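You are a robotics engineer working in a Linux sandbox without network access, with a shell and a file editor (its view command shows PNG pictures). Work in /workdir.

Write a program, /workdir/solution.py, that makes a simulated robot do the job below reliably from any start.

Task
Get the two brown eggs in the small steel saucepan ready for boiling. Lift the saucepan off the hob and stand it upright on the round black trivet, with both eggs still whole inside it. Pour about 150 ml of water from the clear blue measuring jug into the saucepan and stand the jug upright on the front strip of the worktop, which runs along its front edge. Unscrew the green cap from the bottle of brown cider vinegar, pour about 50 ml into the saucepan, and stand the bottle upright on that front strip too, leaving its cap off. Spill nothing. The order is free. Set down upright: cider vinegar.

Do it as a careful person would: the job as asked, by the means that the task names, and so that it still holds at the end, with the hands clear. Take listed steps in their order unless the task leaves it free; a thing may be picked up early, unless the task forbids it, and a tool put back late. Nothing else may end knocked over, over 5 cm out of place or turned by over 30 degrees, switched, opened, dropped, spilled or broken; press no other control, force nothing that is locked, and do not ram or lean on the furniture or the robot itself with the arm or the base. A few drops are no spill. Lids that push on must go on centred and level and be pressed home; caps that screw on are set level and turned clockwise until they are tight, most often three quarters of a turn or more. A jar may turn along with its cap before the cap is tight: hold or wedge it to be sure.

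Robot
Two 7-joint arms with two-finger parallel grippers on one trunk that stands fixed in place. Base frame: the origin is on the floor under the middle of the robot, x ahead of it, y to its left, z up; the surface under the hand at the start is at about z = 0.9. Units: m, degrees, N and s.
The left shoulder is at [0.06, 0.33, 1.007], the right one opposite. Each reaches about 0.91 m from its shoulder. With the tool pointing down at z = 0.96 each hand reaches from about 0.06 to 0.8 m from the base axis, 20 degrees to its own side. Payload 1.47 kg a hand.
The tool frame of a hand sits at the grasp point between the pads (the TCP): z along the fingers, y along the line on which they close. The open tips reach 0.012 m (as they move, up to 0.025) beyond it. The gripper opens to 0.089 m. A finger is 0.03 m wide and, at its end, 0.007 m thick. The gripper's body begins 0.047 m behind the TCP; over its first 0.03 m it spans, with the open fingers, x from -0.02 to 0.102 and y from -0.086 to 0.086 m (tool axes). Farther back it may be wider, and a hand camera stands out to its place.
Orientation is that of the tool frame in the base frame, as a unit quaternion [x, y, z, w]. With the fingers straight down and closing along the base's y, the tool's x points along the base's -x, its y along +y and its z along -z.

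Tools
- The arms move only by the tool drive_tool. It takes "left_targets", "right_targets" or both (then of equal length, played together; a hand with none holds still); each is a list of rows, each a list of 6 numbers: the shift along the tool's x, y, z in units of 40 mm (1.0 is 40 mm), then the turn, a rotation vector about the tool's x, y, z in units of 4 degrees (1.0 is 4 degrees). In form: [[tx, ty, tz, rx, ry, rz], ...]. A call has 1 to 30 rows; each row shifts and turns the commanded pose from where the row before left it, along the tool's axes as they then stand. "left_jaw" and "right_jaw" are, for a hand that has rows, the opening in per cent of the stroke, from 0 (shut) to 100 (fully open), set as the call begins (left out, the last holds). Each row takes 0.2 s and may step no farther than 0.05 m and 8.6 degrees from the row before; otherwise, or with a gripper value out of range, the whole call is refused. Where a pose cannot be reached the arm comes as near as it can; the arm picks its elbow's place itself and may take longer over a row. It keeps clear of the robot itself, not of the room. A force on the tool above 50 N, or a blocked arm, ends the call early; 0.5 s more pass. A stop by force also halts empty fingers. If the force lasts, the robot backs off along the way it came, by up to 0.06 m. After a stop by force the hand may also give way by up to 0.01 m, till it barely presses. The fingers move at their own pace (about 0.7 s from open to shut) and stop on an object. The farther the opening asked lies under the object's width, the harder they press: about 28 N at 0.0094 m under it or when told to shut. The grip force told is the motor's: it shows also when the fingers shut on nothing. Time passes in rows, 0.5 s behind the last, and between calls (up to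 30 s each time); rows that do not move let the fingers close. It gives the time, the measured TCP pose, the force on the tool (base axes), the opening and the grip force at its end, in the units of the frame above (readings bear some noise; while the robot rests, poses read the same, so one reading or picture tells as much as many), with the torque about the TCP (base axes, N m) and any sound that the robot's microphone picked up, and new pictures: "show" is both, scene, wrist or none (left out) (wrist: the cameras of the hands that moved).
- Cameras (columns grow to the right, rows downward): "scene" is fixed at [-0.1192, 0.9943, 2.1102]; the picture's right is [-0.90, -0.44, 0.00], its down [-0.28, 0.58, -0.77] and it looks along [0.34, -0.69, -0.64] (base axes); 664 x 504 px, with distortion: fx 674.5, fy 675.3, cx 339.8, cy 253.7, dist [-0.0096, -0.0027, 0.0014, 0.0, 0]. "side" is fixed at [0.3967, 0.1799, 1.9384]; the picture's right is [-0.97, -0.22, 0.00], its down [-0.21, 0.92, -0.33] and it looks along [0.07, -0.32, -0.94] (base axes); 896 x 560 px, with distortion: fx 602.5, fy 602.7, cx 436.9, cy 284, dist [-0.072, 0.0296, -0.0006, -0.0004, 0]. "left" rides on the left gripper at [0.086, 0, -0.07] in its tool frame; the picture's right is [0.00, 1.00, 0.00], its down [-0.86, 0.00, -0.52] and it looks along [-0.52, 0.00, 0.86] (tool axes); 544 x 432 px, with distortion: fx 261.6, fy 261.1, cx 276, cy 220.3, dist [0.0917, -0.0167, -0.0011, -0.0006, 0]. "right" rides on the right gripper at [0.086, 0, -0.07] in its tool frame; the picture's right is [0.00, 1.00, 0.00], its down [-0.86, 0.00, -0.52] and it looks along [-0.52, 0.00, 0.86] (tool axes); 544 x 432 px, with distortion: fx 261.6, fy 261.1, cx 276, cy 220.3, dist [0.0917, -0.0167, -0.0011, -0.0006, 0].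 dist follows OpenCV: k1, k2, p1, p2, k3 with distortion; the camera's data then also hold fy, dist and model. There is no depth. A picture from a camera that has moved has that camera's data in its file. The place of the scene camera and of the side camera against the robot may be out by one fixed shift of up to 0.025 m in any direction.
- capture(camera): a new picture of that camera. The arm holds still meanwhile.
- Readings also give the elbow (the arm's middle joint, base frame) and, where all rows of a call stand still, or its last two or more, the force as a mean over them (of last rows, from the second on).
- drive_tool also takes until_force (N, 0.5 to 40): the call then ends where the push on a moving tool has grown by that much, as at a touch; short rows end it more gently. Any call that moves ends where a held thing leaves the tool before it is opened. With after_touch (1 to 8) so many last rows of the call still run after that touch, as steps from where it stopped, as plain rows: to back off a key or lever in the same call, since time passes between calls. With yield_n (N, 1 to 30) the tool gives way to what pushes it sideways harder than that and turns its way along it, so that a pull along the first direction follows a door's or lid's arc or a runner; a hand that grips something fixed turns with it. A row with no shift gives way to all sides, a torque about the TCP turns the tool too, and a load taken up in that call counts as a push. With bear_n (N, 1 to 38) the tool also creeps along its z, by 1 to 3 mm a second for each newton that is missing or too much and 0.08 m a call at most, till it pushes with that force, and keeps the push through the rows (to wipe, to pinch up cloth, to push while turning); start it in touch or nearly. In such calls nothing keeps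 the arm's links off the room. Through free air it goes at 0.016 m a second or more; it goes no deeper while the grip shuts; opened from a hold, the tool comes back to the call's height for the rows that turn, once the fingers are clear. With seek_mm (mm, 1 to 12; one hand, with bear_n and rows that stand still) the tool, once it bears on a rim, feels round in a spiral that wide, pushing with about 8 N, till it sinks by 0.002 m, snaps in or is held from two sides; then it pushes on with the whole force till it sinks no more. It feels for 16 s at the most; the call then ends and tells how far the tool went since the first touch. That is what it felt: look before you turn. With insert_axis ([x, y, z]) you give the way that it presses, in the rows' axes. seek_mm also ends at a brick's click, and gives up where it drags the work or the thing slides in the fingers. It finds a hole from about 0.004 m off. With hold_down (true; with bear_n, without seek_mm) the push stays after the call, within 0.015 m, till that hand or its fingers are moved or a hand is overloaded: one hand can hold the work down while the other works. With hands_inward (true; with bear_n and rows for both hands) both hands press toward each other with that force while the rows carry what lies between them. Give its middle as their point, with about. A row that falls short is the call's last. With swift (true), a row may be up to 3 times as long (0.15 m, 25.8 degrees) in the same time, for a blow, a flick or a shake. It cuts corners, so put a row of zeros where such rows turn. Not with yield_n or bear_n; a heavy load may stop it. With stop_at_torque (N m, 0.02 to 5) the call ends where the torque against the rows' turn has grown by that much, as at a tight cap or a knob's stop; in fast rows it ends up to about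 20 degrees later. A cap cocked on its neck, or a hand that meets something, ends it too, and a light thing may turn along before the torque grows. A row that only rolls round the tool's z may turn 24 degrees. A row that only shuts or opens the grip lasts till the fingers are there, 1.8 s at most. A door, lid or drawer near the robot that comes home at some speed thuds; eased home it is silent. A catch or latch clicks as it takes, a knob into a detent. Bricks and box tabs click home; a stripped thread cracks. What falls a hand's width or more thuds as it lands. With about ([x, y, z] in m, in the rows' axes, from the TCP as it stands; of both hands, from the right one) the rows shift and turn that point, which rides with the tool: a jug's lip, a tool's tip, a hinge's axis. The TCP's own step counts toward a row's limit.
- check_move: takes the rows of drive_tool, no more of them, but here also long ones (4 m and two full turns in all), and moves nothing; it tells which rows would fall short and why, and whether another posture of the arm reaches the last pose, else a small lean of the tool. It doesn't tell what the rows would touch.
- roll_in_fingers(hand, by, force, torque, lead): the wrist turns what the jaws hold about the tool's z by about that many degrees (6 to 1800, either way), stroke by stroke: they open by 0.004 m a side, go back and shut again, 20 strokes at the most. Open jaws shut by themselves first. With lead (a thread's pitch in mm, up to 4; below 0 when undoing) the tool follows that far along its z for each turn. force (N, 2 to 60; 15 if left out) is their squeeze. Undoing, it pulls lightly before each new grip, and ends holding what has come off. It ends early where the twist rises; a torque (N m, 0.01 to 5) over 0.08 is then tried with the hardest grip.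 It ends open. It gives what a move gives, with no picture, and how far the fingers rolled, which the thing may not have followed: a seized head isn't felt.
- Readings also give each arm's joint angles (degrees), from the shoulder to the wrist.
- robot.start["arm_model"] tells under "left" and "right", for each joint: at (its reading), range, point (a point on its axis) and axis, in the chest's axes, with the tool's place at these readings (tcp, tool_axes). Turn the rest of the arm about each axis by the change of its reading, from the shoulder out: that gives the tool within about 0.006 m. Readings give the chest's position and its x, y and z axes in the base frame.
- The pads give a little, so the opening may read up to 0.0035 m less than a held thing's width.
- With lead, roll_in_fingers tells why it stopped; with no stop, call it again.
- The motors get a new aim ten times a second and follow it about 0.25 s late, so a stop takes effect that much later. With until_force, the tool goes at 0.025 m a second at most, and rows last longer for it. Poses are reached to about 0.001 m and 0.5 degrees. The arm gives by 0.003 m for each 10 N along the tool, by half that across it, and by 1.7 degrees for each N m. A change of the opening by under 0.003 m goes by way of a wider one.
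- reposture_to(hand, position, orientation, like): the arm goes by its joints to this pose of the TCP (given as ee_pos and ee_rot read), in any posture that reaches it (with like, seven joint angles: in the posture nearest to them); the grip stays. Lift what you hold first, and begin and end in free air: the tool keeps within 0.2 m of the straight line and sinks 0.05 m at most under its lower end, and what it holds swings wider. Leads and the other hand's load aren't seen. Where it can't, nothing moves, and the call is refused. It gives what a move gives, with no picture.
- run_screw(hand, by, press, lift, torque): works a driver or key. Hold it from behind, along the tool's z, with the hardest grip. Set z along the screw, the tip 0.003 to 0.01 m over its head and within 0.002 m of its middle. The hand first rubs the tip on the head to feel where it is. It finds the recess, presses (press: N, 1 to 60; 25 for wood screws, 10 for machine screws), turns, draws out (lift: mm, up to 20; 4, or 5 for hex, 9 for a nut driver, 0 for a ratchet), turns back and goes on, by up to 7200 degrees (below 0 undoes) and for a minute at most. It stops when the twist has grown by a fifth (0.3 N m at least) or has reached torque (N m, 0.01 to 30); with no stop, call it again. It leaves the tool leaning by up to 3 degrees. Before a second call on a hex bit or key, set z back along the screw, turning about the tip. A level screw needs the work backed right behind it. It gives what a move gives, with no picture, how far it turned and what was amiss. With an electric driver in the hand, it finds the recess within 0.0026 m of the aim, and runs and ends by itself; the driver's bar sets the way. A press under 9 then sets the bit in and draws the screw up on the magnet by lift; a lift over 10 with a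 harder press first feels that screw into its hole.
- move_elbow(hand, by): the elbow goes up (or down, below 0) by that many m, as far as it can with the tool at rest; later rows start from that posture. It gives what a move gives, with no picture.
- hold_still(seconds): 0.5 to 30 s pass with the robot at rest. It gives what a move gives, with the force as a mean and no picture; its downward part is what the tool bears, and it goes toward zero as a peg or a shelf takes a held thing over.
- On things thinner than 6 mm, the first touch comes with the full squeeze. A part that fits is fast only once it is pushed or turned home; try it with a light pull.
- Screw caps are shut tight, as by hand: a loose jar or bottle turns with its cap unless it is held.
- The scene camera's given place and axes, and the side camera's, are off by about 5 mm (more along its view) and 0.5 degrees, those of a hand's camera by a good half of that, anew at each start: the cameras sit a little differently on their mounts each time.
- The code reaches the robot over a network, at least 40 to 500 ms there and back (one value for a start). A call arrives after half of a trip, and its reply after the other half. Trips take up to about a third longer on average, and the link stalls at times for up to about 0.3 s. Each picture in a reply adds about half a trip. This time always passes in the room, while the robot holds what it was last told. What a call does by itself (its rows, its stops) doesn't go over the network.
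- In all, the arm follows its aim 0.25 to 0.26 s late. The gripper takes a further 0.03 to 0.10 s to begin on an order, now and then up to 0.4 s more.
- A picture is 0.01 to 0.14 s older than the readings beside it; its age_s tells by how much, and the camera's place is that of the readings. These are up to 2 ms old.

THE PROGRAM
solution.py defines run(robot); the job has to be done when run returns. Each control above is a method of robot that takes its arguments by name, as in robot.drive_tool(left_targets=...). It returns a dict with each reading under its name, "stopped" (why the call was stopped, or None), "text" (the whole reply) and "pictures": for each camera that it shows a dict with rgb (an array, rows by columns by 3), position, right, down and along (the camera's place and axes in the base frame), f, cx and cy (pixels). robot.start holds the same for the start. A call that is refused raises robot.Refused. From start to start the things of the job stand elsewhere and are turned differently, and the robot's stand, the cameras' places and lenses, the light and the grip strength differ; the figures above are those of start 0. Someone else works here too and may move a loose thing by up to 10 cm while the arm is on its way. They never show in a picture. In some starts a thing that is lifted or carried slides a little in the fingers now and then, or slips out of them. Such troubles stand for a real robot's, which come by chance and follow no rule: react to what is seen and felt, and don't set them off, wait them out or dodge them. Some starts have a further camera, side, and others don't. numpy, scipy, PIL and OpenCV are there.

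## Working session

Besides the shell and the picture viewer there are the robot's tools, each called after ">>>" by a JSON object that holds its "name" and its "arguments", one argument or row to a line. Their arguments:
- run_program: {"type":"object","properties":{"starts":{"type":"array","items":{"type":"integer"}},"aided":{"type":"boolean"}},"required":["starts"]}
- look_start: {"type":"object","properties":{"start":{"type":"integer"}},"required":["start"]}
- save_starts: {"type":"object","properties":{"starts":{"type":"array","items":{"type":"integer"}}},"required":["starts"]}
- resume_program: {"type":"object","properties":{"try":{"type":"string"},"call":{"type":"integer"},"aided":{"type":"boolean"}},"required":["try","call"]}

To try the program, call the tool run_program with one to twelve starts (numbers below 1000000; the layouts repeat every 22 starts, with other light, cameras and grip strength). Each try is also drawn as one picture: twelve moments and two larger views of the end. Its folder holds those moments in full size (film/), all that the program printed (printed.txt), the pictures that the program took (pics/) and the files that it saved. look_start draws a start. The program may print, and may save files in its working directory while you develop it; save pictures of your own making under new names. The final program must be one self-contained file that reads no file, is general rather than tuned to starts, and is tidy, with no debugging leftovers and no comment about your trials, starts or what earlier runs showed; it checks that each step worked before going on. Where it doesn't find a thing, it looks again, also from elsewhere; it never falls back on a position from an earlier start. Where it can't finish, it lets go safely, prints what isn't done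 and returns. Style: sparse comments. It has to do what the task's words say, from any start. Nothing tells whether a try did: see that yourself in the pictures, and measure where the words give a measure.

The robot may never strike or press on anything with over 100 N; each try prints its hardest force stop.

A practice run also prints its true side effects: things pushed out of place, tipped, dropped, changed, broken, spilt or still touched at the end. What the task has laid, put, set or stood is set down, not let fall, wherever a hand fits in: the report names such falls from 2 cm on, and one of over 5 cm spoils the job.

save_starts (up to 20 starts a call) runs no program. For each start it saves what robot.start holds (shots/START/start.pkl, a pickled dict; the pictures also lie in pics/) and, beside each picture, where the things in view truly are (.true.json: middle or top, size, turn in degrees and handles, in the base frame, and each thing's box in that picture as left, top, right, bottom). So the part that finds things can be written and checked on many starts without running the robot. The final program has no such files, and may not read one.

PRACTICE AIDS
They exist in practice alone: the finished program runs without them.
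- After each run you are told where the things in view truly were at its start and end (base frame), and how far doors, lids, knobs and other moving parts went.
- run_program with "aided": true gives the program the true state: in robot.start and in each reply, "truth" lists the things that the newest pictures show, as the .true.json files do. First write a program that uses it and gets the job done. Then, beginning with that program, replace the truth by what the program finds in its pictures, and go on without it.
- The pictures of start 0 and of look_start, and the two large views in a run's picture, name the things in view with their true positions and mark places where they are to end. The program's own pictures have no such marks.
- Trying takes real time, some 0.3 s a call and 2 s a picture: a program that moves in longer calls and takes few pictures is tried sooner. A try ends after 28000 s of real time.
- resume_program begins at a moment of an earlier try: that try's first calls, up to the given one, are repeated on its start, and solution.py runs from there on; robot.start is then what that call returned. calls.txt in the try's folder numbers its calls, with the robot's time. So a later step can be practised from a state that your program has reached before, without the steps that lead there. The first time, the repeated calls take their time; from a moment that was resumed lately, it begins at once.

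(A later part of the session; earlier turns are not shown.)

```bash
cd /workdir; cat > mont.py <<'E'
import cv2,sys,numpy as np
def mont(files,out,cols,scale=1.0,crop=None,labels=None):
    ims=[]
    for i,f in enumerate(files):
        im=cv2.imread(f) if isinstance(f,str) else f.copy()
        if crop: im=im[crop[1]:crop[3],crop[0]:crop[2]]
        im=cv2.resize(im,None,fx=scale,fy=scale,interpolation=cv2.INTER_AREA if scale<1 else cv2.INTER_CUBIC)
        if labels: cv2.putText(im,str(labels[i]),(3,14),0,0.5,(0,255,255),1)
        ims.append(im)
    h=max(i.shape[0] for i in ims); w=max(i.shape[1] for i in ims)
    rows=(len(ims)+cols-1)//cols
    M=np.zeros((rows*h,cols*w,3),np.uint8)
    for k,im in enumerate(ims):
        M[k//cols*h:k//cols*h+im.shape[0],k%cols*w:k%cols*w+im.shape[1]]=im
    cv2.imwrite(out,M)
E
mkdir -p v; python3 -c "
from mont import mont
import pickle
S=range(12)
mont([f'shots/{s}/pics/000_right.png' for s in S],'v/m_right.png',4,0.9,labels=S)
mont([f'shots/{s}/pics/000_scene.png' for s in S],'v/m_scene.png',4,0.75,labels=S)
for s in range(40):
    d=pickle.load(open(f'shots/{s}/start.pkl','rb')); p=d['pictures']
    print(s,list(p),p['scene']['position'],p['scene']['rgb'].shape,p['scene']['f'],p['right']['rgb'].shape,p['right']['f'],p['left']['f'],p['right']['dist'], p['side']['position'] if 'side' in p else None)
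"
```

```text
0 ['scene', 'right', 'left', 'side'] [-0.1192  0.9943  2.1102] (504, 664, 3) 674.5 (432, 544, 3) 261.6 261.6 [ 0.0917 -0.0167 -0.0011 -0.0006  0.    ] [0.3967 0.1799 1.9384]
1 ['scene', 'right', 'left', 'side'] [ 0.2802 -0.8108  1.5044] (504, 664, 3) 612.1 (432, 544, 3) 261.6 261.6 [ 0.0917 -0.0167 -0.0011 -0.0006  0.    ] [ 0.3702 -0.1888  1.9434]
2 ['scene', 'right', 'left', 'side'] [1.024  0.6105 2.0048] (504, 664, 3) 674.5 (432, 544, 3) 261.6 261.6 [ 0.0917 -0.0167 -0.0011 -0.0006  0.    ] [ 0.5033 -0.2741  1.9516]
3 ['scene', 'right', 'left', 'side'] [0.7931 0.6637 1.7365] (504, 664, 3) 544.0 (432, 544, 3) 261.6 261.6 [ 0.0917 -0.0167 -0.0011 -0.0006  0.    ] [0.3888 0.4186 2.2531]
4 ['scene', 'right', 'left', 'side'] [0.8535 1.0461 1.9195] (504, 664, 3) 674.5 (432, 544, 3) 261.6 261.6 [ 0.0917 -0.0167 -0.0011 -0.0006  0.    ] [0.3569 0.2721 1.9566]
5 ['scene', 'right', 'left', 'side'] [0.644  0.8355 2.0357] (504, 664, 3) 674.5 (432, 544, 3) 261.6 261.6 [ 0.0917 -0.0167 -0.0011 -0.0006  0.    ] [ 0.4081 -0.0108  1.9646]
6 ['scene', 'right', 'left', 'side'] [ 0.5626 -0.7751  1.9776] (504, 664, 3) 674.5 (432, 544, 3) 261.6 261.6 [ 0.0917 -0.0167 -0.0011 -0.0006  0.    ] [0.3873 0.2822 1.8793]
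7 ['scene', 'right', 'left', 'side'] [ 0.6425 -0.5123  1.772 ] (504, 664, 3) 531.2 (432, 544, 3) 261.6 261.6 [ 0.0917 -0.0167 -0.0011 -0.0006  0.    ] [0.3517 0.1889 1.9358]
8 ['scene', 'right', 'left', 'side'] [ 0.5071 -1.0231  1.9305] (504, 664, 3) 674.5 (432, 544, 3) 261.6 261.6 [ 0.0917 -0.0167 -0.0011 -0.0006  0.    ] [ 0.3376 -0.1589  2.02  ]
9 ['scene', 'right', 'left', 'side'] [ 0.4386 -0.9539  1.7914] (504, 664, 3) 674.5 (432, 544, 3) 261.6 261.6 [ 0.0917 -0.0167 -0.0011 -0.0006  0.    ] [0.2616 0.0838 1.9571]
10 ['scene', 'right', 'left', 'side'] [0.6833 0.7309 1.9823] (504, 664, 3) 674.5 (432, 544, 3) 261.6 261.6 [ 0.0917 -0.0167 -0.0011 -0.0006  0.    ] [0.3554 0.0993 1.9142]
11 ['scene', 'right', 'left', 'side'] [ 0.6705 -0.6165  1.7645] (504, 664, 3) 556.5 (432, 544, 3) 261.6 261.6 [ 0.0917 -0.0167 -0.0011 -0.0006  0.    ] [0.3787 0.0727 1.8923]
12 ['scene', 'right', 'left', 'side'] [ 0.1613 -0.8824  1.6008] (504, 664, 3) 631.3 (432, 544, 3) 261.6 261.6 [ 0.0917 -0.0167 -0.0011 -0.0006  0.    ] [ 0.4065 -0.148   2.0009]
13 ['scene', 'right', 'left', 'side'] [0.396  0.8601 2.0685] (504, 664, 3) 674.5 (432, 544, 3) 261.6 261.6 [ 0.0917 -0.0167 -0.0011 -0.0006  0.    ] [-0.1317  0.537   2.0682]
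14 ['scene', 'right', 'left', 'side'] [ 0.1718 -0.936   1.5919] (504, 664, 3) 674.5 (432, 544, 3) 261.6 261.6 [ 0.0917 -0.0167 -0.0011 -0.0006  0.    ] [0.3628 0.0126 2.0005]
15 ['scene', 'right', 'left', 'side'] [ 0.5071 -0.8074  1.6983] (504, 664, 3) 566.3 (432, 544, 3) 261.6 261.6 [ 0.0917 -0.0167 -0.0011 -0.0006  0.    ] [ 0.4291 -0.0718  1.9665]
16 ['scene', 'right', 'left', 'side'] [ 0.4591 -0.4781  1.7536] (504, 664, 3) 617.7 (432, 544, 3) 261.6 261.6 [ 0.0917 -0.0167 -0.0011 -0.0006  0.    ] [0.5181 0.2296 1.9573]
17 ['scene', 'right', 'left', 'side'] [ 0.5666 -0.6803  1.5836] (504, 664, 3) 555.5 (432, 544, 3) 261.6 261.6 [ 0.0917 -0.0167 -0.0011 -0.0006  0.    ] [ 0.3112 -0.2872  2.2362]
18 ['scene', 'right', 'left', 'side'] [0.628  0.5626 1.8103] (504, 664, 3) 579.5 (432, 544, 3) 261.6 261.6 [ 0.0917 -0.0167 -0.0011 -0.0006  0.    ] [0.419  0.018  1.9619]
19 ['scene', 'right', 'left', 'side'] [ 0.4824 -0.8861  1.6614] (504, 664, 3) 603.1 (432, 544, 3) 261.6 261.6 [ 0.0917 -0.0167 -0.0011 -0.0006  0.    ] [ 0.3524 -0.4005  1.9595]
20 ['scene', 'right', 'left', 'side'] [0.3595 0.6753 1.6025] (504, 664, 3) 593.8 (432, 544, 3) 261.6 261.6 [ 0.0917 -0.0167 -0.0011 -0.0006  0.    ] [0.5613 0.0053 1.9294]
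21 ['scene', 'right', 'left', 'side'] [0.4105 0.5411 1.8262] (504, 664, 3) 587.4 (432, 544, 3) 261.6 261.6 [ 0.0917 -0.0167 -0.0011 -0.0006  0.    ] [ 0.1556 -0.0728  2.2531]
22 ['scene', 'right', 'left', 'side'] [0.0024 0.6382 1.9215] (504, 664, 3) 674.5 (432, 544, 3) 261.6 261.6 [ 0.0917 -0.0167 -0.0011 -0.0006  0.    ] [ 0.4166 -0.3712  1.977 ]
23 ['scene', 'right', 'left', 'side'] [ 0.3566 -0.9115  1.9977] (504, 664, 3) 674.5 (432, 544, 3) 261.6 261.6 [ 0.0917 -0.0167 -0.0011 -0.0006  0.    ] [ 0.3084 -0.3123  1.9214]
24 ['scene', 'right', 'left', 'side'] [ 0.5448 -0.6087  1.8282] (504, 664, 3) 581.7 (432, 544, 3) 261.6 261.6 [ 0.0917 -0.0167 -0.0011 -0.0006  0.    ] [0.4039 0.113  1.9339]
25 ['scene', 'right', 'left', 'side'] [0.3481 0.6251 1.7324] (504, 664, 3) 639.5 (432, 544, 3) 261.6 261.6 [ 0.0917 -0.0167 -0.0011 -0.0006  0.    ] [ 0.479  -0.0378  1.9428]
26 ['scene', 'right', 'left', 'side'] [ 0.6448 -0.5564  1.9063] (504, 664, 3) 631.9 (432, 544, 3) 261.6 261.6 [ 0.0917 -0.0167 -0.0011 -0.0006  0.    ] [0.3305 0.1478 2.0288]
27 ['scene', 'right', 'left', 'side'] [ 0.4603 -0.6842  1.5745] (504, 664, 3) 592.9 (432, 544, 3) 261.6 261.6 [ 0.0917 -0.0167 -0.0011 -0.0006  0.    ] [0.5165 0.1433 1.9479]
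28 ['scene', 'right', 'left', 'side'] [ 0.3252 -0.6523  1.5589] (504, 664, 3) 585.4 (432, 544, 3) 261.6 261.6 [ 0.0917 -0.0167 -0.0011 -0.0006  0.    ] [0.4311 0.2333 1.9322]
29 ['scene', 'right', 'left', 'side'] [0.1617 0.8912 1.9079] (504, 664, 3) 674.5 (432, 544, 3) 261.6 261.6 [ 0.0917 -0.0167 -0.0011 -0.0006  0.    ] [0.4826 0.0219 1.9856]
30 ['scene', 'right', 'left', 'side'] [ 0.6903 -0.646   1.8164] (504, 664, 3) 573.5 (432, 544, 3) 261.6 261.6 [ 0.0917 -0.0167 -0.0011 -0.0006  0.    ] [ 0.4751 -0.093   2.056 ]
31 ['scene', 'right', 'left', 'side'] [ 0.4213 -0.7775  1.5942] (504, 664, 3) 674.5 (432, 544, 3) 261.6 261.6 [ 0.0917 -0.0167 -0.0011 -0.0006  0.    ] [ 0.3187 -0.148   1.9709]
32 ['scene', 'right', 'left', 'side'] [0.5494 0.4844 1.7446] (504, 664, 3) 551.8 (432, 544, 3) 261.6 261.6 [ 0.0917 -0.0167 -0.0011 -0.0006  0.    ] [ 0.4897 -0.1567  1.9616]
33 ['scene', 'right', 'left', 'side'] [ 0.6875 -0.7482  1.6443] (504, 664, 3) 549.4 (432, 544, 3) 261.6 261.6 [ 0.0917 -0.0167 -0.0011 -0.0006  0.    ] [0.5404 0.1945 1.8992]
34 ['scene', 'right', 'left', 'side'] [ 0.3782 -0.8812  1.6878] (504, 664, 3) 590.0 (432, 544, 3) 261.6 261.6 [ 0.0917 -0.0167 -0.0011 -0.0006  0.    ] [ 0.3984 -0.2342  1.9851]
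35 ['scene', 'right', 'left', 'side'] [-0.0123  0.6655  1.9939] (504, 664, 3) 674.5 (432, 544, 3) 261.6 261.6 [ 0.0917 -0.0167 -0.0011 -0.0006  0.    ] [0.387  0.0719 1.9963]
36 ['scene', 'right', 'left', 'side'] [ 0.5292 -0.7823  1.8134] (504, 664, 3) 571.4 (432, 544, 3) 261.6 261.6 [ 0.0917 -0.0167 -0.0011 -0.0006  0.    ] [ 0.1793 -0.1984  1.9677]
37 ['scene', 'right', 'left', 'side'] [ 0.3124 -0.7209  1.7601] (504, 664, 3) 598.2 (432, 544, 3) 261.6 261.6 [ 0.0917 -0.0167 -0.0011 -0.0006  0.    ] [ 0.3964 -0.1661  1.9814]
38 ['scene', 'right', 'left', 'side'] [ 0.5627 -0.6757  2.0658] (504, 664, 3) 674.5 (432, 544, 3) 261.6 261.6 [ 0.0917 -0.0167 -0.0011 -0.0006  0.    ] [0.5379 0.0361 1.9759]
39 ['scene', 'right', 'left', 'side'] [ 0.5953 -0.4751  1.8017] (504, 664, 3) 516.4 (432, 544, 3) 261.6 261.6 [ 0.0917 -0.0167 -0.0011 -0.0006  0.    ] [0.5131 0.1476 1.9643]
```

View /workdir/v/m_right.png

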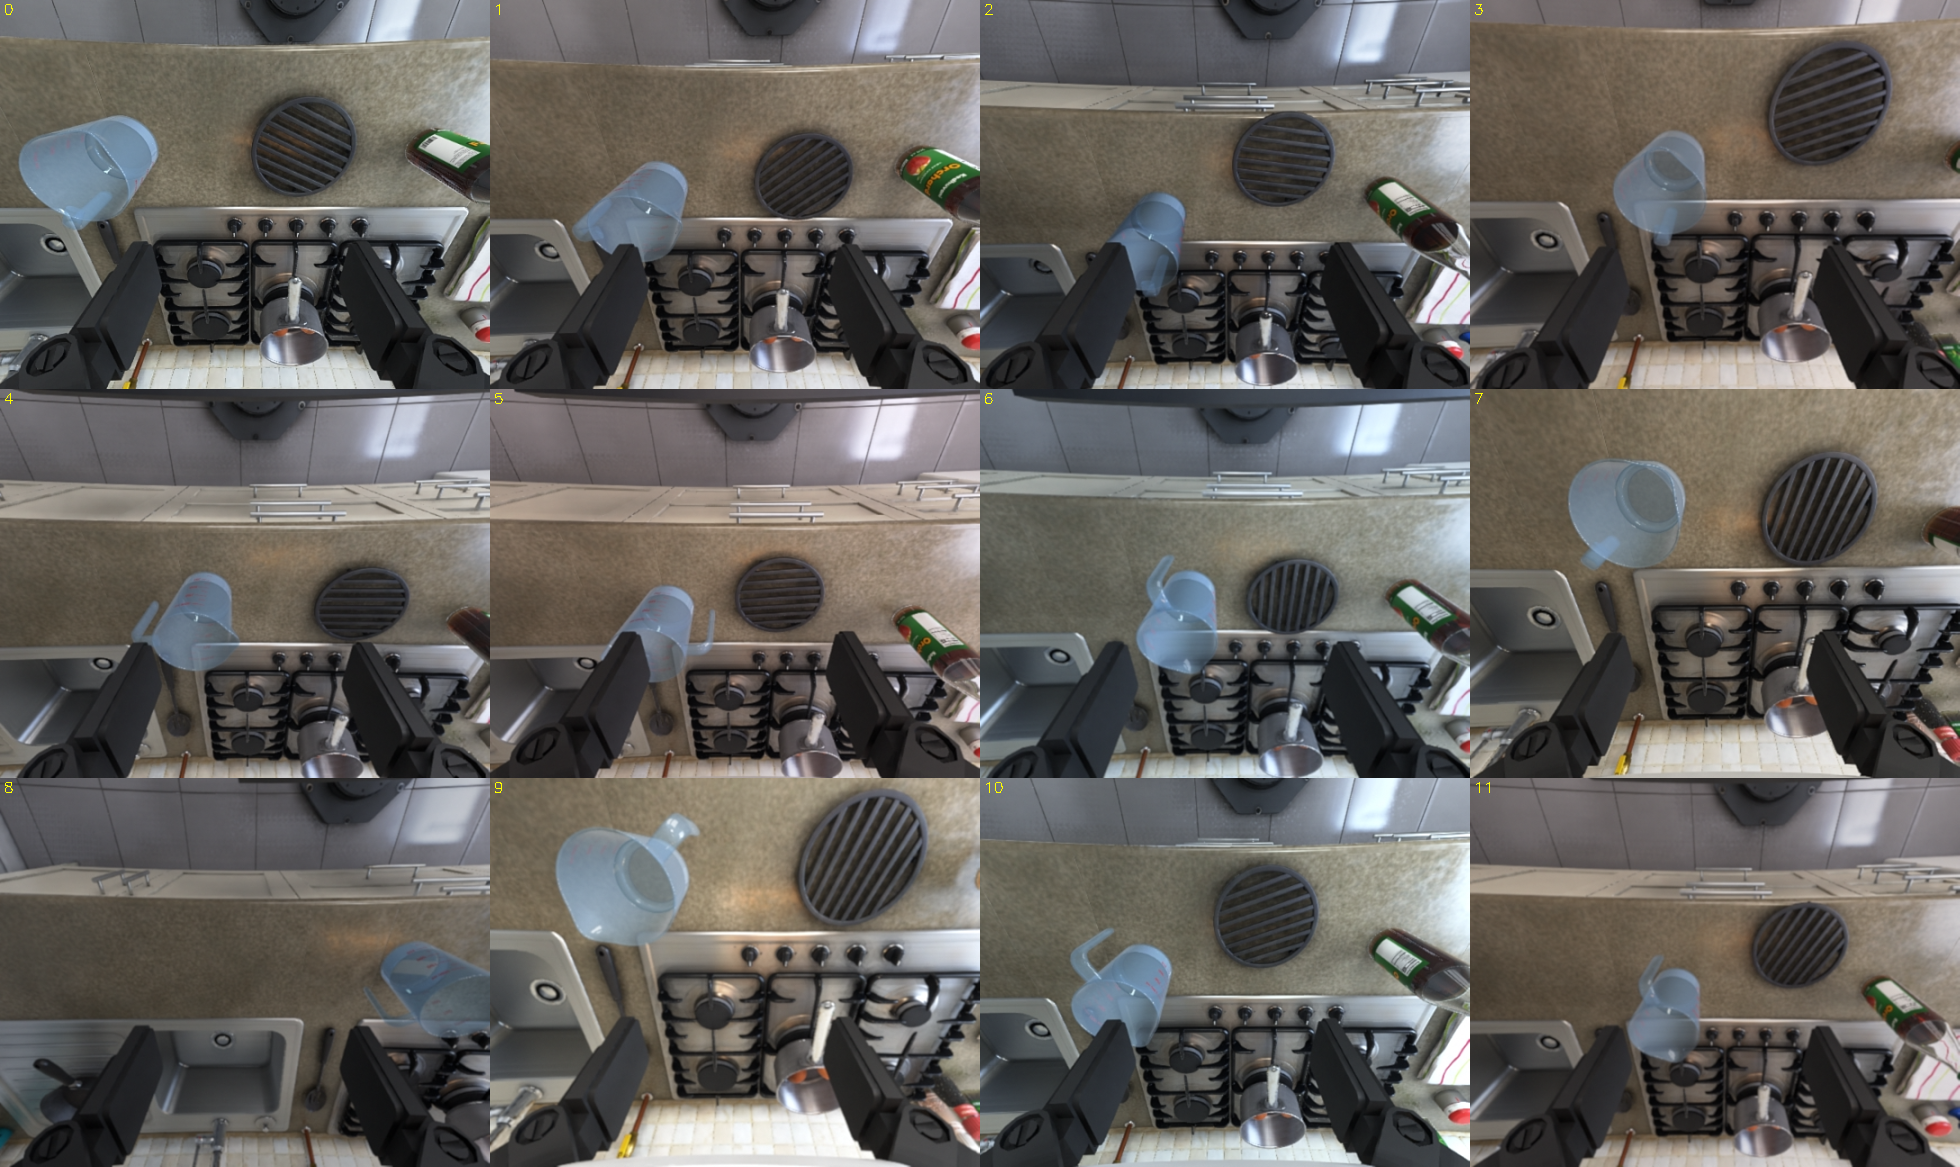

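View /workdir/v/m_scene.png

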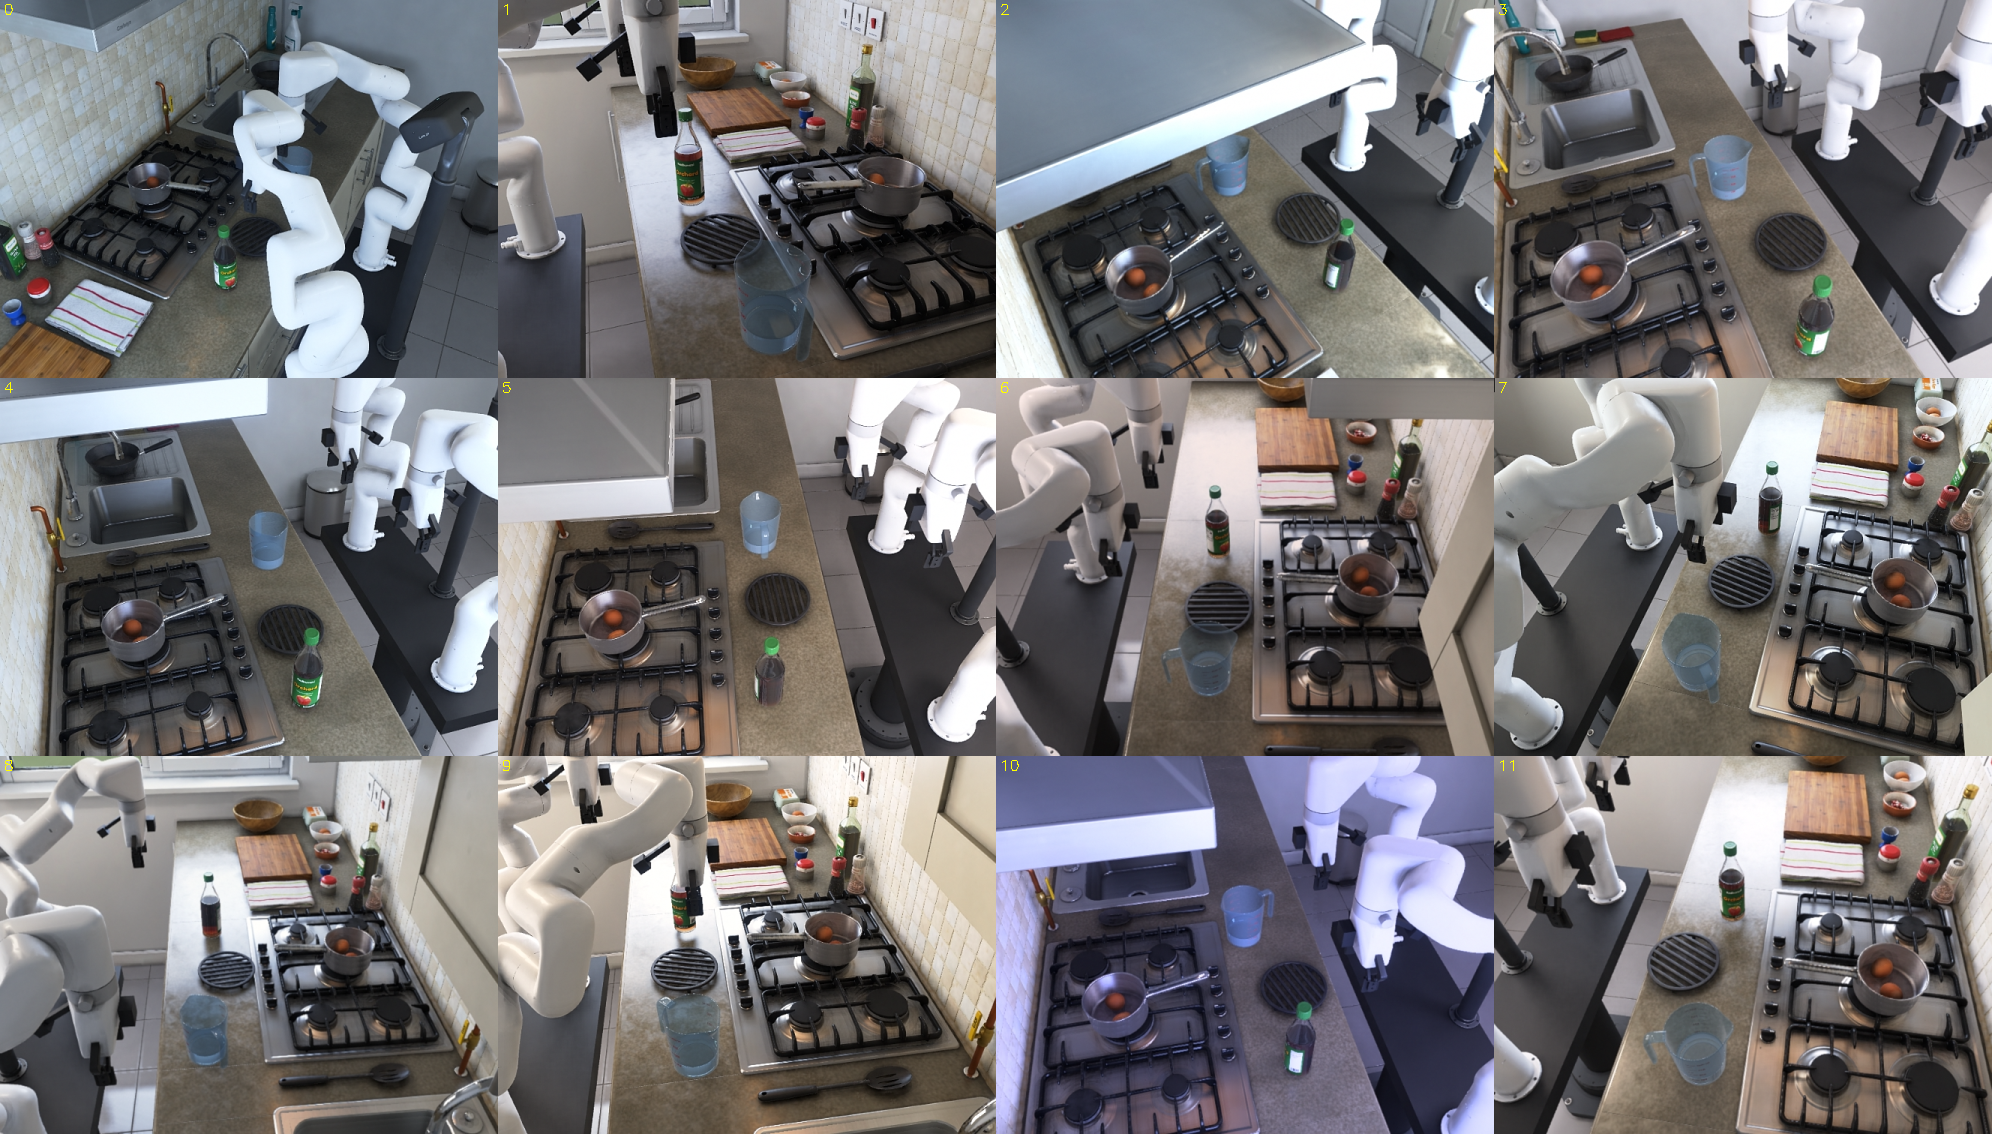

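```bash
cd /workdir; cat > kin.py <<'E'
import numpy as np, pickle
from scipy.spatial.transform import Rotation as Rot
class Kin:
    def __init__(s, m, chest=(0,0,1.007)):
        s.at=np.array(m['at']); s.rng=np.array(m['range']); s.pt=np.array(m['point'])+chest; s.ax=np.array(m['axis'])
        s.ax/=np.linalg.norm(s.ax,axis=1)[:,None]
        s.tcp=np.array(m['tcp'])+chest; s.R0=np.array(m['tool_axes']).T
    def fk(s,q):
        R=np.eye(3); t=np.zeros(3); P=[];A=[]
        for i in range(7):
            p=R@s.pt[i]+t; a=R@s.ax[i]; P.append(p);A.append(a)
            Q=Rot.from_rotvec(a*np.radians(q[i]-s.at[i])).as_matrix()
            R=Q@R; t=Q@(t-p)+p
        return R@s.tcp+t, R@s.R0, np.array(P), np.array(A)
    def ik(s,p,R,q0,n=60,pref=None,k=0.0):
        q=np.array(q0,float)
        for _ in range(n):
            x,Q,P,A=s.fk(q)
            e=np.r_[p-x,0.3*Rot.from_matrix(R@Q.T).as_rotvec()]
            if np.linalg.norm(e)<2e-4 and pref is None: break
            J=np.vstack([np.cross(A,x-P).T,0.3*A.T])
            Ji=J.T@np.linalg.inv(J@J.T+1e-4*np.eye(6))
            dq=Ji@e
            if pref is not None: dq+= (np.eye(7)-Ji@J)@np.radians(pref-q)*k
            dq*=min(1,0.3/max(1e-9,abs(dq).max()))
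            q=np.clip(q+np.degrees(dq),s.rng[:,0]+2,s.rng[:,1]-2)
        x,Q,P,A=s.fk(q)
        return q,np.linalg.norm(np.r_[p-x,0.3*Rot.from_matrix(R@Q.T).as_rotvec()])
if __name__=='__main__':
    np.set_printoptions(precision=3,suppress=True)
    d=pickle.load(open('shots/0/start.pkl','rb'))
    for h in ('left','right'):
        K=Kin(d['arm_model'][h])
        for s in (1,8,9):
            e=pickle.load(open(f'shots/{s}/start.pkl','rb'))
            print(h,e[h+'_joint angles'],K.fk(e[h+'_joint angles'])[0],e[h+'_ee_pos'])
        print(K.fk(np.zeros(7)))
E
python3 kin.py
cat > lib0.py <<'E'
import numpy as np, cv2, pickle
from scipy.spatial.transform import Rotation as Rot
np.set_printoptions(precision=4,suppress=True,linewidth=160)
UP=np.array([0,0,1.])
def unit(v): v=np.asarray(v,float); return v/np.linalg.norm(v)
def dirv(a): return np.array([np.cos(np.radians(a)),np.sin(np.radians(a)),0])
def rot(axis,deg): return Rot.from_rotvec(unit(axis)*np.radians(deg)).as_matrix()
def frame(heading,pitch):
    """fingers point along heading, pitched down by pitch; camera on the upper/far side"""
    d=dirv(heading); c,s=np.cos(np.radians(pitch)),np.sin(np.radians(pitch))
    z=c*d-s*UP; x=s*d+c*UP
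    return np.column_stack([x,np.cross(z,x),z])
class Bot:
    def __init__(s,robot):
        s.r=robot; s.last=robot.start; s.cmd={}; s.n=0
        for h in('left','right'): s.sync(h)
    def pose(s,h): return np.array(s.last[h+'_ee_pos']),Rot.from_quat(s.last[h+'_ee_rot']).as_matrix()
    def sync(s,h): s.cmd[h]=s.pose(h)
    def rows(s,h,poses):
        p,R=s.cmd[h]; out=[]
        for q,Q in poses:
            out.append([float(v) for v in np.r_[R.T@(q-p)/0.04,np.degrees(Rot.from_matrix(R.T@Q).as_rotvec())/4]]); p,R=q,Q
        return out
    def play(s,h,poses,jaw=None,**kw):
        for i in range(0,len(poses),30):
            part=poses[i:i+30]; a={h+'_targets':s.rows(h,part)}
            if jaw is not None: a[h+'_jaw']=jaw
            s.last=s.r.drive_tool(**a,**kw); s.cmd[h]=part[-1]
            if s.last['stopped']:
                print('STOP',h,s.last['stopped']); s.sync(h); return False
        return True
    def line(s,h,q,Q=None,step=0.04,turn=7.5,smooth=False):
        p,R=s.cmd[h]; Q=R if Q is None else Q; q=np.asarray(q,float)
        w=Rot.from_matrix(Q@R.T).as_rotvec()
        n=max(np.linalg.norm(q-p)/step,np.degrees(np.linalg.norm(w))/turn,1)
        n=int(np.ceil(n*(1.57 if smooth else 1))); t=np.arange(1,n+1)/n
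        if smooth: t=(1-np.cos(np.pi*t))/2
        return [(p+(q-p)*u,Rot.from_rotvec(w*u).as_matrix()@R) for u in t]
    def go(s,h,q,Q=None,step=0.04,turn=7.5,smooth=False,**kw):
        ok=s.play(h,s.line(h,q,Q,step,turn,smooth),**kw)
        p,R=s.pose(h); e=np.linalg.norm(p-s.cmd[h][0]); a=np.degrees(Rot.from_matrix(R.T@s.cmd[h][1]).magnitude())
        if e>0.004 or a>2: print('off',h,round(e,4),round(a,1),s.last['text'].split('\n')[0:2])
        return ok
    def jaw(s,h,j): return s.play(h,[s.cmd[h]],jaw=j)
    def snap(s,cam,tag=''):
        r=s.r.capture(camera=cam); pic=r['pictures'][cam]
        pickle.dump(dict(pic=pic,truth=r.get('truth'),read={k:v for k,v in s.last.items() if k not in('pictures','text','arm_model')}),open(f'snap{s.n:03d}_{cam}_{tag}.pkl','wb')); s.n+=1
        return pic
    def q(s,h): return s.last[h+'_joint angles']
def things(r): return {t['name']:t for t in r['truth']} if isinstance(r['truth'],list) else r['truth']
E
cat > exp.py <<'E'
def run(robot):
    b=Bot(robot)
    print(type(robot.start['truth']), str(robot.start['truth'])[:600])
    for sec in (0.5,0.5,0.5,2,2,2,5,5,5,10,10,10,30,30):
        r=robot.hold_still(seconds=sec); print(sec,r['time'],r['left_wrist_force'],r['right_wrist_force'],r['right_ft_torque'])
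    print(r['text'])
    h='right'
    print(robot.check_move(right_targets=[[2,0,0,0,0,0],[20,0,0,0,0,0]]))
    b.go(h,[0.35,-0.25,1.25],frame(-90,90)); print(b.q(h))
    b.go(h,[0.35,-0.25,1.25],frame(0,90)); print(b.q(h)); b.snap(h,'a')
    b.go(h,[0.38,-0.40,1.12],frame(0,70)); print(b.q(h)); b.snap(h,'jug')
    b.go(h,[0.38,-0.52,1.10],frame(60,45)); print(b.q(h)); b.snap(h,'jug')
    b.go(h,[0.38,-0.52,1.00],frame(60,5)); print(b.q(h)); b.snap(h,'jug')
    b.go(h,[0.38,-0.52,1.15],frame(60,45)); print(b.q(h))
    b.go(h,[0.62,-0.10,1.12],frame(0,60)); print(b.q(h)); b.snap(h,'pan')
    b.go(h,[0.68,-0.10,1.12],frame(0,80)); print(b.q(h)); b.snap(h,'pan')
    b.go(h,[0.70,-0.22,1.10],frame(70,40)); print(b.q(h)); b.snap(h,'pan')
    b.go(h,[0.70,-0.22,1.02],frame(80,10)); print(b.q(h)); b.snap(h,'pan')
    print(b.last['text'])
    b.go(h,[0.60,-0.25,1.15],frame(60,50)); print(b.q(h))
    h='left'
    b.go(h,[0.30,0.3,1.25],frame(-90,90)); print(b.q(h))
    b.go(h,[0.33,0.25,1.15],frame(-50,45)); print(b.q(h)); b.snap(h,'bot')
    b.go(h,[0.33,0.25,1.0],frame(-60,5)); print(b.q(h)); b.snap(h,'bot')
    b.snap('scene')
E
cat lib0.py exp.py > solution.py
```

```text
left [73.8, -27.0, -28.8, 90.7, -13.7, 112.7, -137.8] [0.339 0.195 1.244] [0.3393, 0.1952, 1.2441]
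left [-63.1, -40.7, 26.2, 97.1, 19.2, 119.2, 147.0] [0.309 0.345 1.244] [0.3089, 0.3446, 1.244]
left [49.2, -22.0, -7.5, 73.2, -3.6, 128.6, -140.0] [0.254 0.195 1.325] [0.2545, 0.1944, 1.3255]
(array([-0.041,  0.33 ,  1.889]), array([[-1., -0., -0.],
       [ 0., -1.,  0.],
       [-0.,  0.,  1.]]), array([[ 0.06 ,  0.33 ,  1.007],
       [ 0.06 ,  0.33 ,  1.007],
       [ 0.06 ,  0.33 ,  1.3  ],
       [ 0.113,  0.33 ,  1.3  ],
       [ 0.035,  0.33 ,  1.643],
       [ 0.035,  0.33 ,  1.643],
       [-0.041,  0.33 ,  1.74 ]]), array([[ 0.,  0., -1.],
       [-0.,  1.,  0.],
       [ 0.,  0., -1.],
       [ 0.,  1., -0.],
       [-0., -0., -1.],
       [ 0.,  1., -0.],
       [ 0., -0., -1.]]))
right [57.1, -12.7, -19.2, 82.5, -4.4, 109.5, -143.1] [ 0.368 -0.134  1.244] [0.3681, -0.1337, 1.2441]
right [82.0, -48.0, -36.2, 80.3, -38.2, 134.8, -153.1] [ 0.332 -0.439  1.272] [0.3323, -0.44, 1.2723]
right [28.8, 20.6, 12.3, 42.2, -4.8, 117.6, -141.8] [ 0.461 -0.04   1.243] [0.4609, -0.0403, 1.2439]
(array([-0.041, -0.33 ,  1.889]), array([[-1., -0., -0.],
       [ 0., -1., -0.],
       [-0., -0.,  1.]]), array([[ 0.06 , -0.33 ,  1.007],
       [ 0.06 , -0.33 ,  1.007],
       [ 0.06 , -0.33 ,  1.3  ],
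       [ 0.113, -0.33 ,  1.3  ],
       [ 0.035, -0.33 ,  1.642],
       [ 0.035, -0.33 ,  1.642],
       [-0.041, -0.33 ,  1.739]]), array([[ 0.,  0.,  1.],
       [ 0.,  1.,  0.],
       [ 0., -0.,  1.],
       [ 0.,  1., -0.],
       [-0.,  0.,  1.],
       [ 0.,  1.,  0.],
       [-0., -0.,  1.]]))
```

```bash
cd /workdir; sed -i "s/b.go(h,\[0.35,-0.25,1.25\],frame(-90,90))/b.go(h,[0.35,-0.25,1.25],frame(90,90))/" exp.py; cat lib0.py exp.py > solution.py
```

```text
(no output)
```

>>> {"name": "run_program", "arguments": {
  "starts": [0],
  "aided": true
}}

```text
start 0: the program ran to its end; ended at 172 s after 40 calls; force stops 0; side effects: none; picture: runs/003_start0/film.png
truly, at the start (base frame, m): small saucepan middle [0.739, -0.094, 0.996], turned -175.0 degrees; trivet middle [0.405, -0.092, 0.909], turned 65.0 degrees; measuring jug middle [0.411, -0.405, 0.972], turned -29.0 degrees; front worktop strip top [0.385, -0.05, 0.9], turned -90.0 degrees; cider vinegar bottle middle [0.402, 0.121, 1.016], turned -124.0 degrees; lid middle [0.402, 0.121, 1.127], turned -124.0 degrees; back right burner knob middle [0.569, -0.217, 0.916], turned to 0.0 degrees (shut 0.0, open 150.0); front right burner knob middle [0.569, -0.151, 0.916], turned to 0.0 degrees (shut 0.0, open 150.0); middle burner knob middle [0.569, -0.085, 0.916], turned to 0.0 degrees (shut 0.0, open 150.0); front left burner knob middle [0.569, -0.019, 0.916], turned to 0.0 degrees (shut 0.0, open 150.0)
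truly, at the end (base frame, m): small saucepan middle [0.739, -0.094, 0.996], turned -175.0 degrees; trivet middle [0.405, -0.092, 0.909], turned 65.0 degrees; measuring jug middle [0.411, -0.405, 0.972], turned -29.0 degrees; front worktop strip top [0.385, -0.05, 0.9], turned -90.0 degrees; cider vinegar bottle middle [0.402, 0.121, 1.016], turned -124.0 degrees; lid middle [0.402, 0.121, 1.127], turned -124.0 degrees; back right burner knob middle [0.569, -0.217, 0.916], turned to 0.0 degrees (shut 0.0, open 150.0); medium burner cap middle [0.7, -0.291, 0.935], turned -90.0 degrees; medium burner crown middle [0.7, -0.29, 0.926], turned -90.0 degrees; front right burner knob middle [0.569, -0.151, 0.916], turned to 0.0 degrees (shut 0.0, open 150.0); middle burner knob middle [0.569, -0.085, 0.916], turned to 0.0 degrees (shut 0.0, open 150.0); right pan support middle [0.807, -0.293, 0.927], turned -90.0 degrees; egg middle [0.824, -0.114, 0.975], turned 148.0 degrees; back left burner knob middle [0.569, 0.047, 0.916], turned to 0.0 degrees (shut 0.0, open 150.0); front left burner knob middle [0.569, -0.019, 0.916], turned to 0.0 degrees (shut 0.0, open 150.0); egg middle [0.805, -0.048, 0.975], turned 42.0 degrees
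truly, parts that move: back right burner knob turns from 0 (shut) to 150 (open) degrees: 0 at the start, 0 to 0 on the way, 0 at the end; front right burner knob turns from 0 (shut) to 150 (open) degrees: 0 at the start, 0 to 0 on the way, 0 at the end; middle burner knob turns from 0 (shut) to 150 (open) degrees: 0 at the start, 0 to 0 on the way, 0 at the end; front left burner knob turns from 0 (shut) to 150 (open) degrees: 0 at the start, 0 to 0 on the way, 0 at the end; back left burner knob turns from 0 (shut) to 150 (open) degrees: 0 at the start, 0 to 0 on the way, 0 at the end
 0, 'foot_top_z': [0.9, 1.133]}, {'name': 'lid', 'centre': [0.402, 0.121, 1.127], 'size': [0.032, 0.032, 0.018], 'yaw': -124.0, 'tilt': 0, 'foot_top_z': [1.118, 1.136]}, {'name': 'back right burner knob', 'centre': [0.569, -0.217, 0.916], 'handles': [[0.569, -0.217, 0.926]], 'moves': 'turns', 'axis': [0.0, 0.0, 1.0], 'pivot': [0.569, -0.217, 0.905], 'now': 0.0, 'shut_open': [0.0, 150.0]}, {'name': 'front right burner knob', 'centre': [0.569, -0.151, 0.916], 'handles': [[0.569, -0.151, 0.926]], 'moves': 'turns', 'axis': [0.0, 0.0, 1.0], 'pivot': [0.569, -0.151, 0.905], 'now': 0.0, 'shut_open': [0.0, 150.0]}, {'name': 'middle burner knob', 'centre': [0.569, -0.085, 0.916], 'handles': [[0.569, -0.085, 0.926]], 'moves': 'turns', 'axis': [0.0, 0.0, 1.0], 'pivot': [0.569, -0.085, 0.905], 'now': 0.0, 'shut_open': [0.0, 150.0]}, {'name': 'front left burner knob', 'centre': [0.569, -0.019, 0.916], 'handles': [[0.569, -0.019, 0.926]], 'moves': 'turns', 'axis': [0.0, 0.0, 1.0], 'pivot': [0.569, -0.019, 0.905], 'now': 0.0, 'shut_open': [0.0, 150.0]}], 'pictures': {}}
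[49.2, -25.2, -20.5, 90.6, -9.4, 112.7, -63.3]
[27.0, -22.8, -7.3, 90.6, -3.2, 112.1, 19.2]
[22.5, -50.7, -22.8, 134.5, -19.5, 73.9, 6.5]
[48.1, -73.7, -60.5, 118.1, -20.4, 85.1, -60.9]
[40.2, -98.8, -86.8, 129.7, -12.4, 71.5, -79.9]
[48.8, -66.8, -58.0, 110.6, -14.2, 88.4, -61.5]
[44.4, 5.2, -19.5, 96.5, -13.2, 52.1, 31.1]
[27.7, 42.2, -17.0, 34.0, 8.7, 95.2, 17.5]
[1.0, 21.7, -7.8, 81.0, 54.7, 72.3, -91.6]
[-12.0, 35.6, 0.4, 85.7, 80.2, 86.1, -121.0]
time: 158.3
left_ee_pos: [0.2973, 0.1195, 1.2904]
left_ee_rot: [0.0, 1.0, 0.0, 0.0]
left_wrist_force: [-0.7, 0.1, 0.0]
left_ft_torque: [-0.02, -0.01, -0.01]
left_grip_width: 0.0887
left_finger_force: 0.0
left_joint angles: [42.0, -14.3, -0.3, 75.4, -0.1, 118.9, -138.3]
left_elbow: [0.0414, 0.3468, 1.3043]
right_ee_pos: [0.6997, -0.2204, 1.0208]
right_ee_rot: [0.588, 0.492, 0.491, -0.413]
right_wrist_force: [-0.5, 0.2, -0.1]
right_ft_torque: [0.01, -0.02, -0.05]
right_grip_width: 0.0889
right_finger_force: 0.1
right_joint angles: [-12.0, 35.6, 0.4, 85.7, 80.2, 86.1, -121.0]
right_elbow: [0.2689, -0.3731, 1.213]
right joints allow a turn about the tool's z of: [290.0, -50.0]
chest position: [0.0001, -0.0001, 1.0068]
chest axes: [[1.0, 0.0, 0.0], [0.0, 1.0, 0.0], [0.0, 0.0, 1.0]]
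[-0.9, -2.3, -3.8, 101.1, 39.0, 67.1, -75.8]
[17.2, -32.6, -5.1, 97.5, -2.9, 115.0, -78.1]
[5.3, -64.9, -8.8, 148.2, 27.4, 67.9, -54.5]
[-45.6, -40.3, 1.1, 175.8, 76.7, 97.2, -137.2]
```

```bash
cd /workdir; ls runs/003_start0 runs/003_start0/pics; cut -c1-250 runs/003_start0/printed.txt | head -45; head -20 runs/003_start0/calls.txt | cut -c1-200; python3 -c "
from mont import mont
import glob
F=sorted(glob.glob('runs/003_start0/pics/*.png')); F=[f for f in F if '000_' not in f]; print(F)
mont(F[1:10],'v/a.png',3,1.2)"
```

```text
runs/003_start0:
calls.txt
film
film.png
pics
printed.txt
snap000_right_a.pkl
snap001_right_jug.pkl
snap002_right_jug.pkl
snap003_right_jug.pkl
snap004_right_pan.pkl
snap005_right_pan.pkl
snap006_right_pan.pkl
snap007_right_pan.pkl
snap008_left_bot.pkl
snap009_left_bot.pkl
snap010_scene_.pkl
solution.py

runs/003_start0/pics:
000_left.json
000_left.png
000_right.json
000_right.png
000_scene.json
000_scene.png
000_side.json
000_side.png
029_right.json
029_right.png
031_right.json
031_right.png
033_right.json
033_right.png
036_right.json
036_right.png
039_right.json
039_right.png
042_right.json
042_right.png
044_right.json
044_right.png
046_right.json
046_right.png
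051_left.json
051_left.png
054_left.json
054_left.png
055_scene.json
055_scene.png
<class 'list'> [{'name': 'small saucepan', 'centre': [0.739, -0.094, 0.996], 'size': [0.306, 0.15, 0.092], 'yaw': -175.0, 'tilt': 0, 'foot_top_z': [0.95, 1.042], 'handles': [[0.653, -0.101, 1.024]]}, {'name': 'trivet', 'centre': [0.405, -0.092, 0.909
0.5 1.3 [0.7, -0.4, -0.1] [0.4, 0.3, -0.4] [-0.01, -0.02, -0.05]
0.5 2.8 [0.2, -0.1, -0.4] [-0.2, -0.1, -0.3] [0.0, -0.02, 0.0]
0.5 4.3 [-1.1, -0.2, -0.6] [-0.5, 0.4, -0.2] [0.01, -0.01, -0.03]
2 7.2 [0.5, 0.3, -0.1] [-0.5, 0.1, 0.1] [0.01, -0.01, -0.01]
2 10.1 [-0.3, -0.9, 0.4] [0.0, 0.1, 1.3] [-0.02, 0.03, -0.01]
2 13.0 [0.0, 0.0, 0.2] [-0.4, 0.1, 0.7] [-0.02, 0.0, 0.01]
5 18.9 [-0.1, 1.0, 1.2] [-0.3, 0.0, 0.0] [0.01, 0.01, 0.03]
5 24.8 [0.2, -0.6, 0.0] [0.7, -0.1, 0.3] [0.0, 0.01, 0.01]
5 30.7 [-1.5, 0.7, -0.2] [0.3, 0.7, -0.4] [-0.03, 0.0, 0.0]
10 41.6 [0.7, 0.5, 0.3] [-0.4, 0.4, -1.1] [0.01, 0.01, 0.0]
10 52.5 [1.1, -0.4, 0.5] [-0.1, 0.4, 0.4] [-0.02, 0.02, 0.03]
10 63.4 [-0.2, 0.1, 0.2] [-0.5, -0.5, -0.8] [0.0, 0.01, 0.02]
30 94.3 [0.2, -0.3, -0.2] [0.1, -0.4, -0.5] [-0.01, 0.0, -0.01]
30 125.2 [-0.4, -0.6, 0.2] [0.5, 0.5, -0.4] [0.0, -0.01, -0.01]
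time: 125.2
left_ee_pos: [0.2973, 0.1195, 1.2903]
left_ee_rot: [0.0, 1.0, 0.0, 0.0]
left_wrist_force: [-0.4, -0.6, 0.2]
left_mean force: [0.0, -0.05, 0.01]
left_ft_torque: [-0.01, -0.02, 0.01]
left_grip_width: 0.0887
left_finger_force: 0.1
left_joint angles: [42.0, -14.3, -0.3, 75.4, -0.1, 118.9, -138.3]
left_elbow: [0.0472, 0.3467, 1.3049]
right_ee_pos: [0.3447, -0.1856, 1.2441]
right_ee_rot: [0.0, 1.0, 0.0, 0.0]
right_wrist_force: [0.5, 0.5, -0.4]
right_mean force: [-0.03, -0.03, -0.01]
right_ft_torque: [0.0, -0.01, -0.01]
right_grip_width: 0.0889
right_finger_force: 0.1
right_joint angles: [72.8, -24.8, -28.8, 89.5, -12.6, 112.0, -138.5]
right_elbow: [0.061, -0.4133, 1.2952]
chest position: [0.0001, -0.0001, 1.0068]
chest axes: [[1.0, 0.0, 0.0], [0.0, 1.0, 0.0], [0.0, 0.0, 1.0]]
{'stopped': None, 'text': 'right hand would fall short: row 2 (row 2: the arm is stretched; short by 0.111 m and 0.0 degrees; no clear posture reaches the last pose from here; it does with the tool turned by [0.0, 30.0, 0.0] degrees about the base ax
[49.2, -25.2, -20.5, 90.6, -9.4, 112.7, -63.3]
[27.0, -22.8, -7.3, 90.6, -3.2, 112.1, 19.2]
[22.5, -50.7, -22.8, 134.5, -19.5, 73.9, 6.5]
[48.1, -73.7, -60.5, 118.1, -20.4, 85.1, -60.9]
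[40.2, -98.8, -86.8, 129.7, -12.4, 71.5, -79.9]
[48.8, -66.8, -58.0, 110.6, -14.2, 88.4, -61.5]
[44.4, 5.2, -19.5, 96.5, -13.2, 52.1, 31.1]
[27.7, 42.2, -17.0, 34.0, 8.7, 95.2, 17.5]
1 1.3 s hold_still
2 2.8 s hold_still
3 4.3 s hold_still
4 7.2 s hold_still
5 10.1 s hold_still
6 13.0 s hold_still
7 18.9 s hold_still
8 24.8 s hold_still
9 30.7 s hold_still
10 41.6 s hold_still
11 52.5 s hold_still
12 63.4 s hold_still
13 94.3 s hold_still
14 125.2 s hold_still
15 125.5 s check_move
16 128.8 s drive_tool
17 132.5 s drive_tool
18 132.9 s capture
19 135.2 s drive_tool
20 135.6 s capture
['runs/003_start0/pics/029_right.png', 'runs/003_start0/pics/031_right.png', 'runs/003_start0/pics/033_right.png', 'runs/003_start0/pics/036_right.png', 'runs/003_start0/pics/039_right.png', 'runs/003_start0/pics/042_right.png', 'runs/003_start0/pics/044_right.png', 'runs/003_start0/pics/046_right.png', 'runs/003_start0/pics/051_left.png', 'runs/003_start0/pics/054_left.png', 'runs/003_start0/pics/055_scene.png']
```

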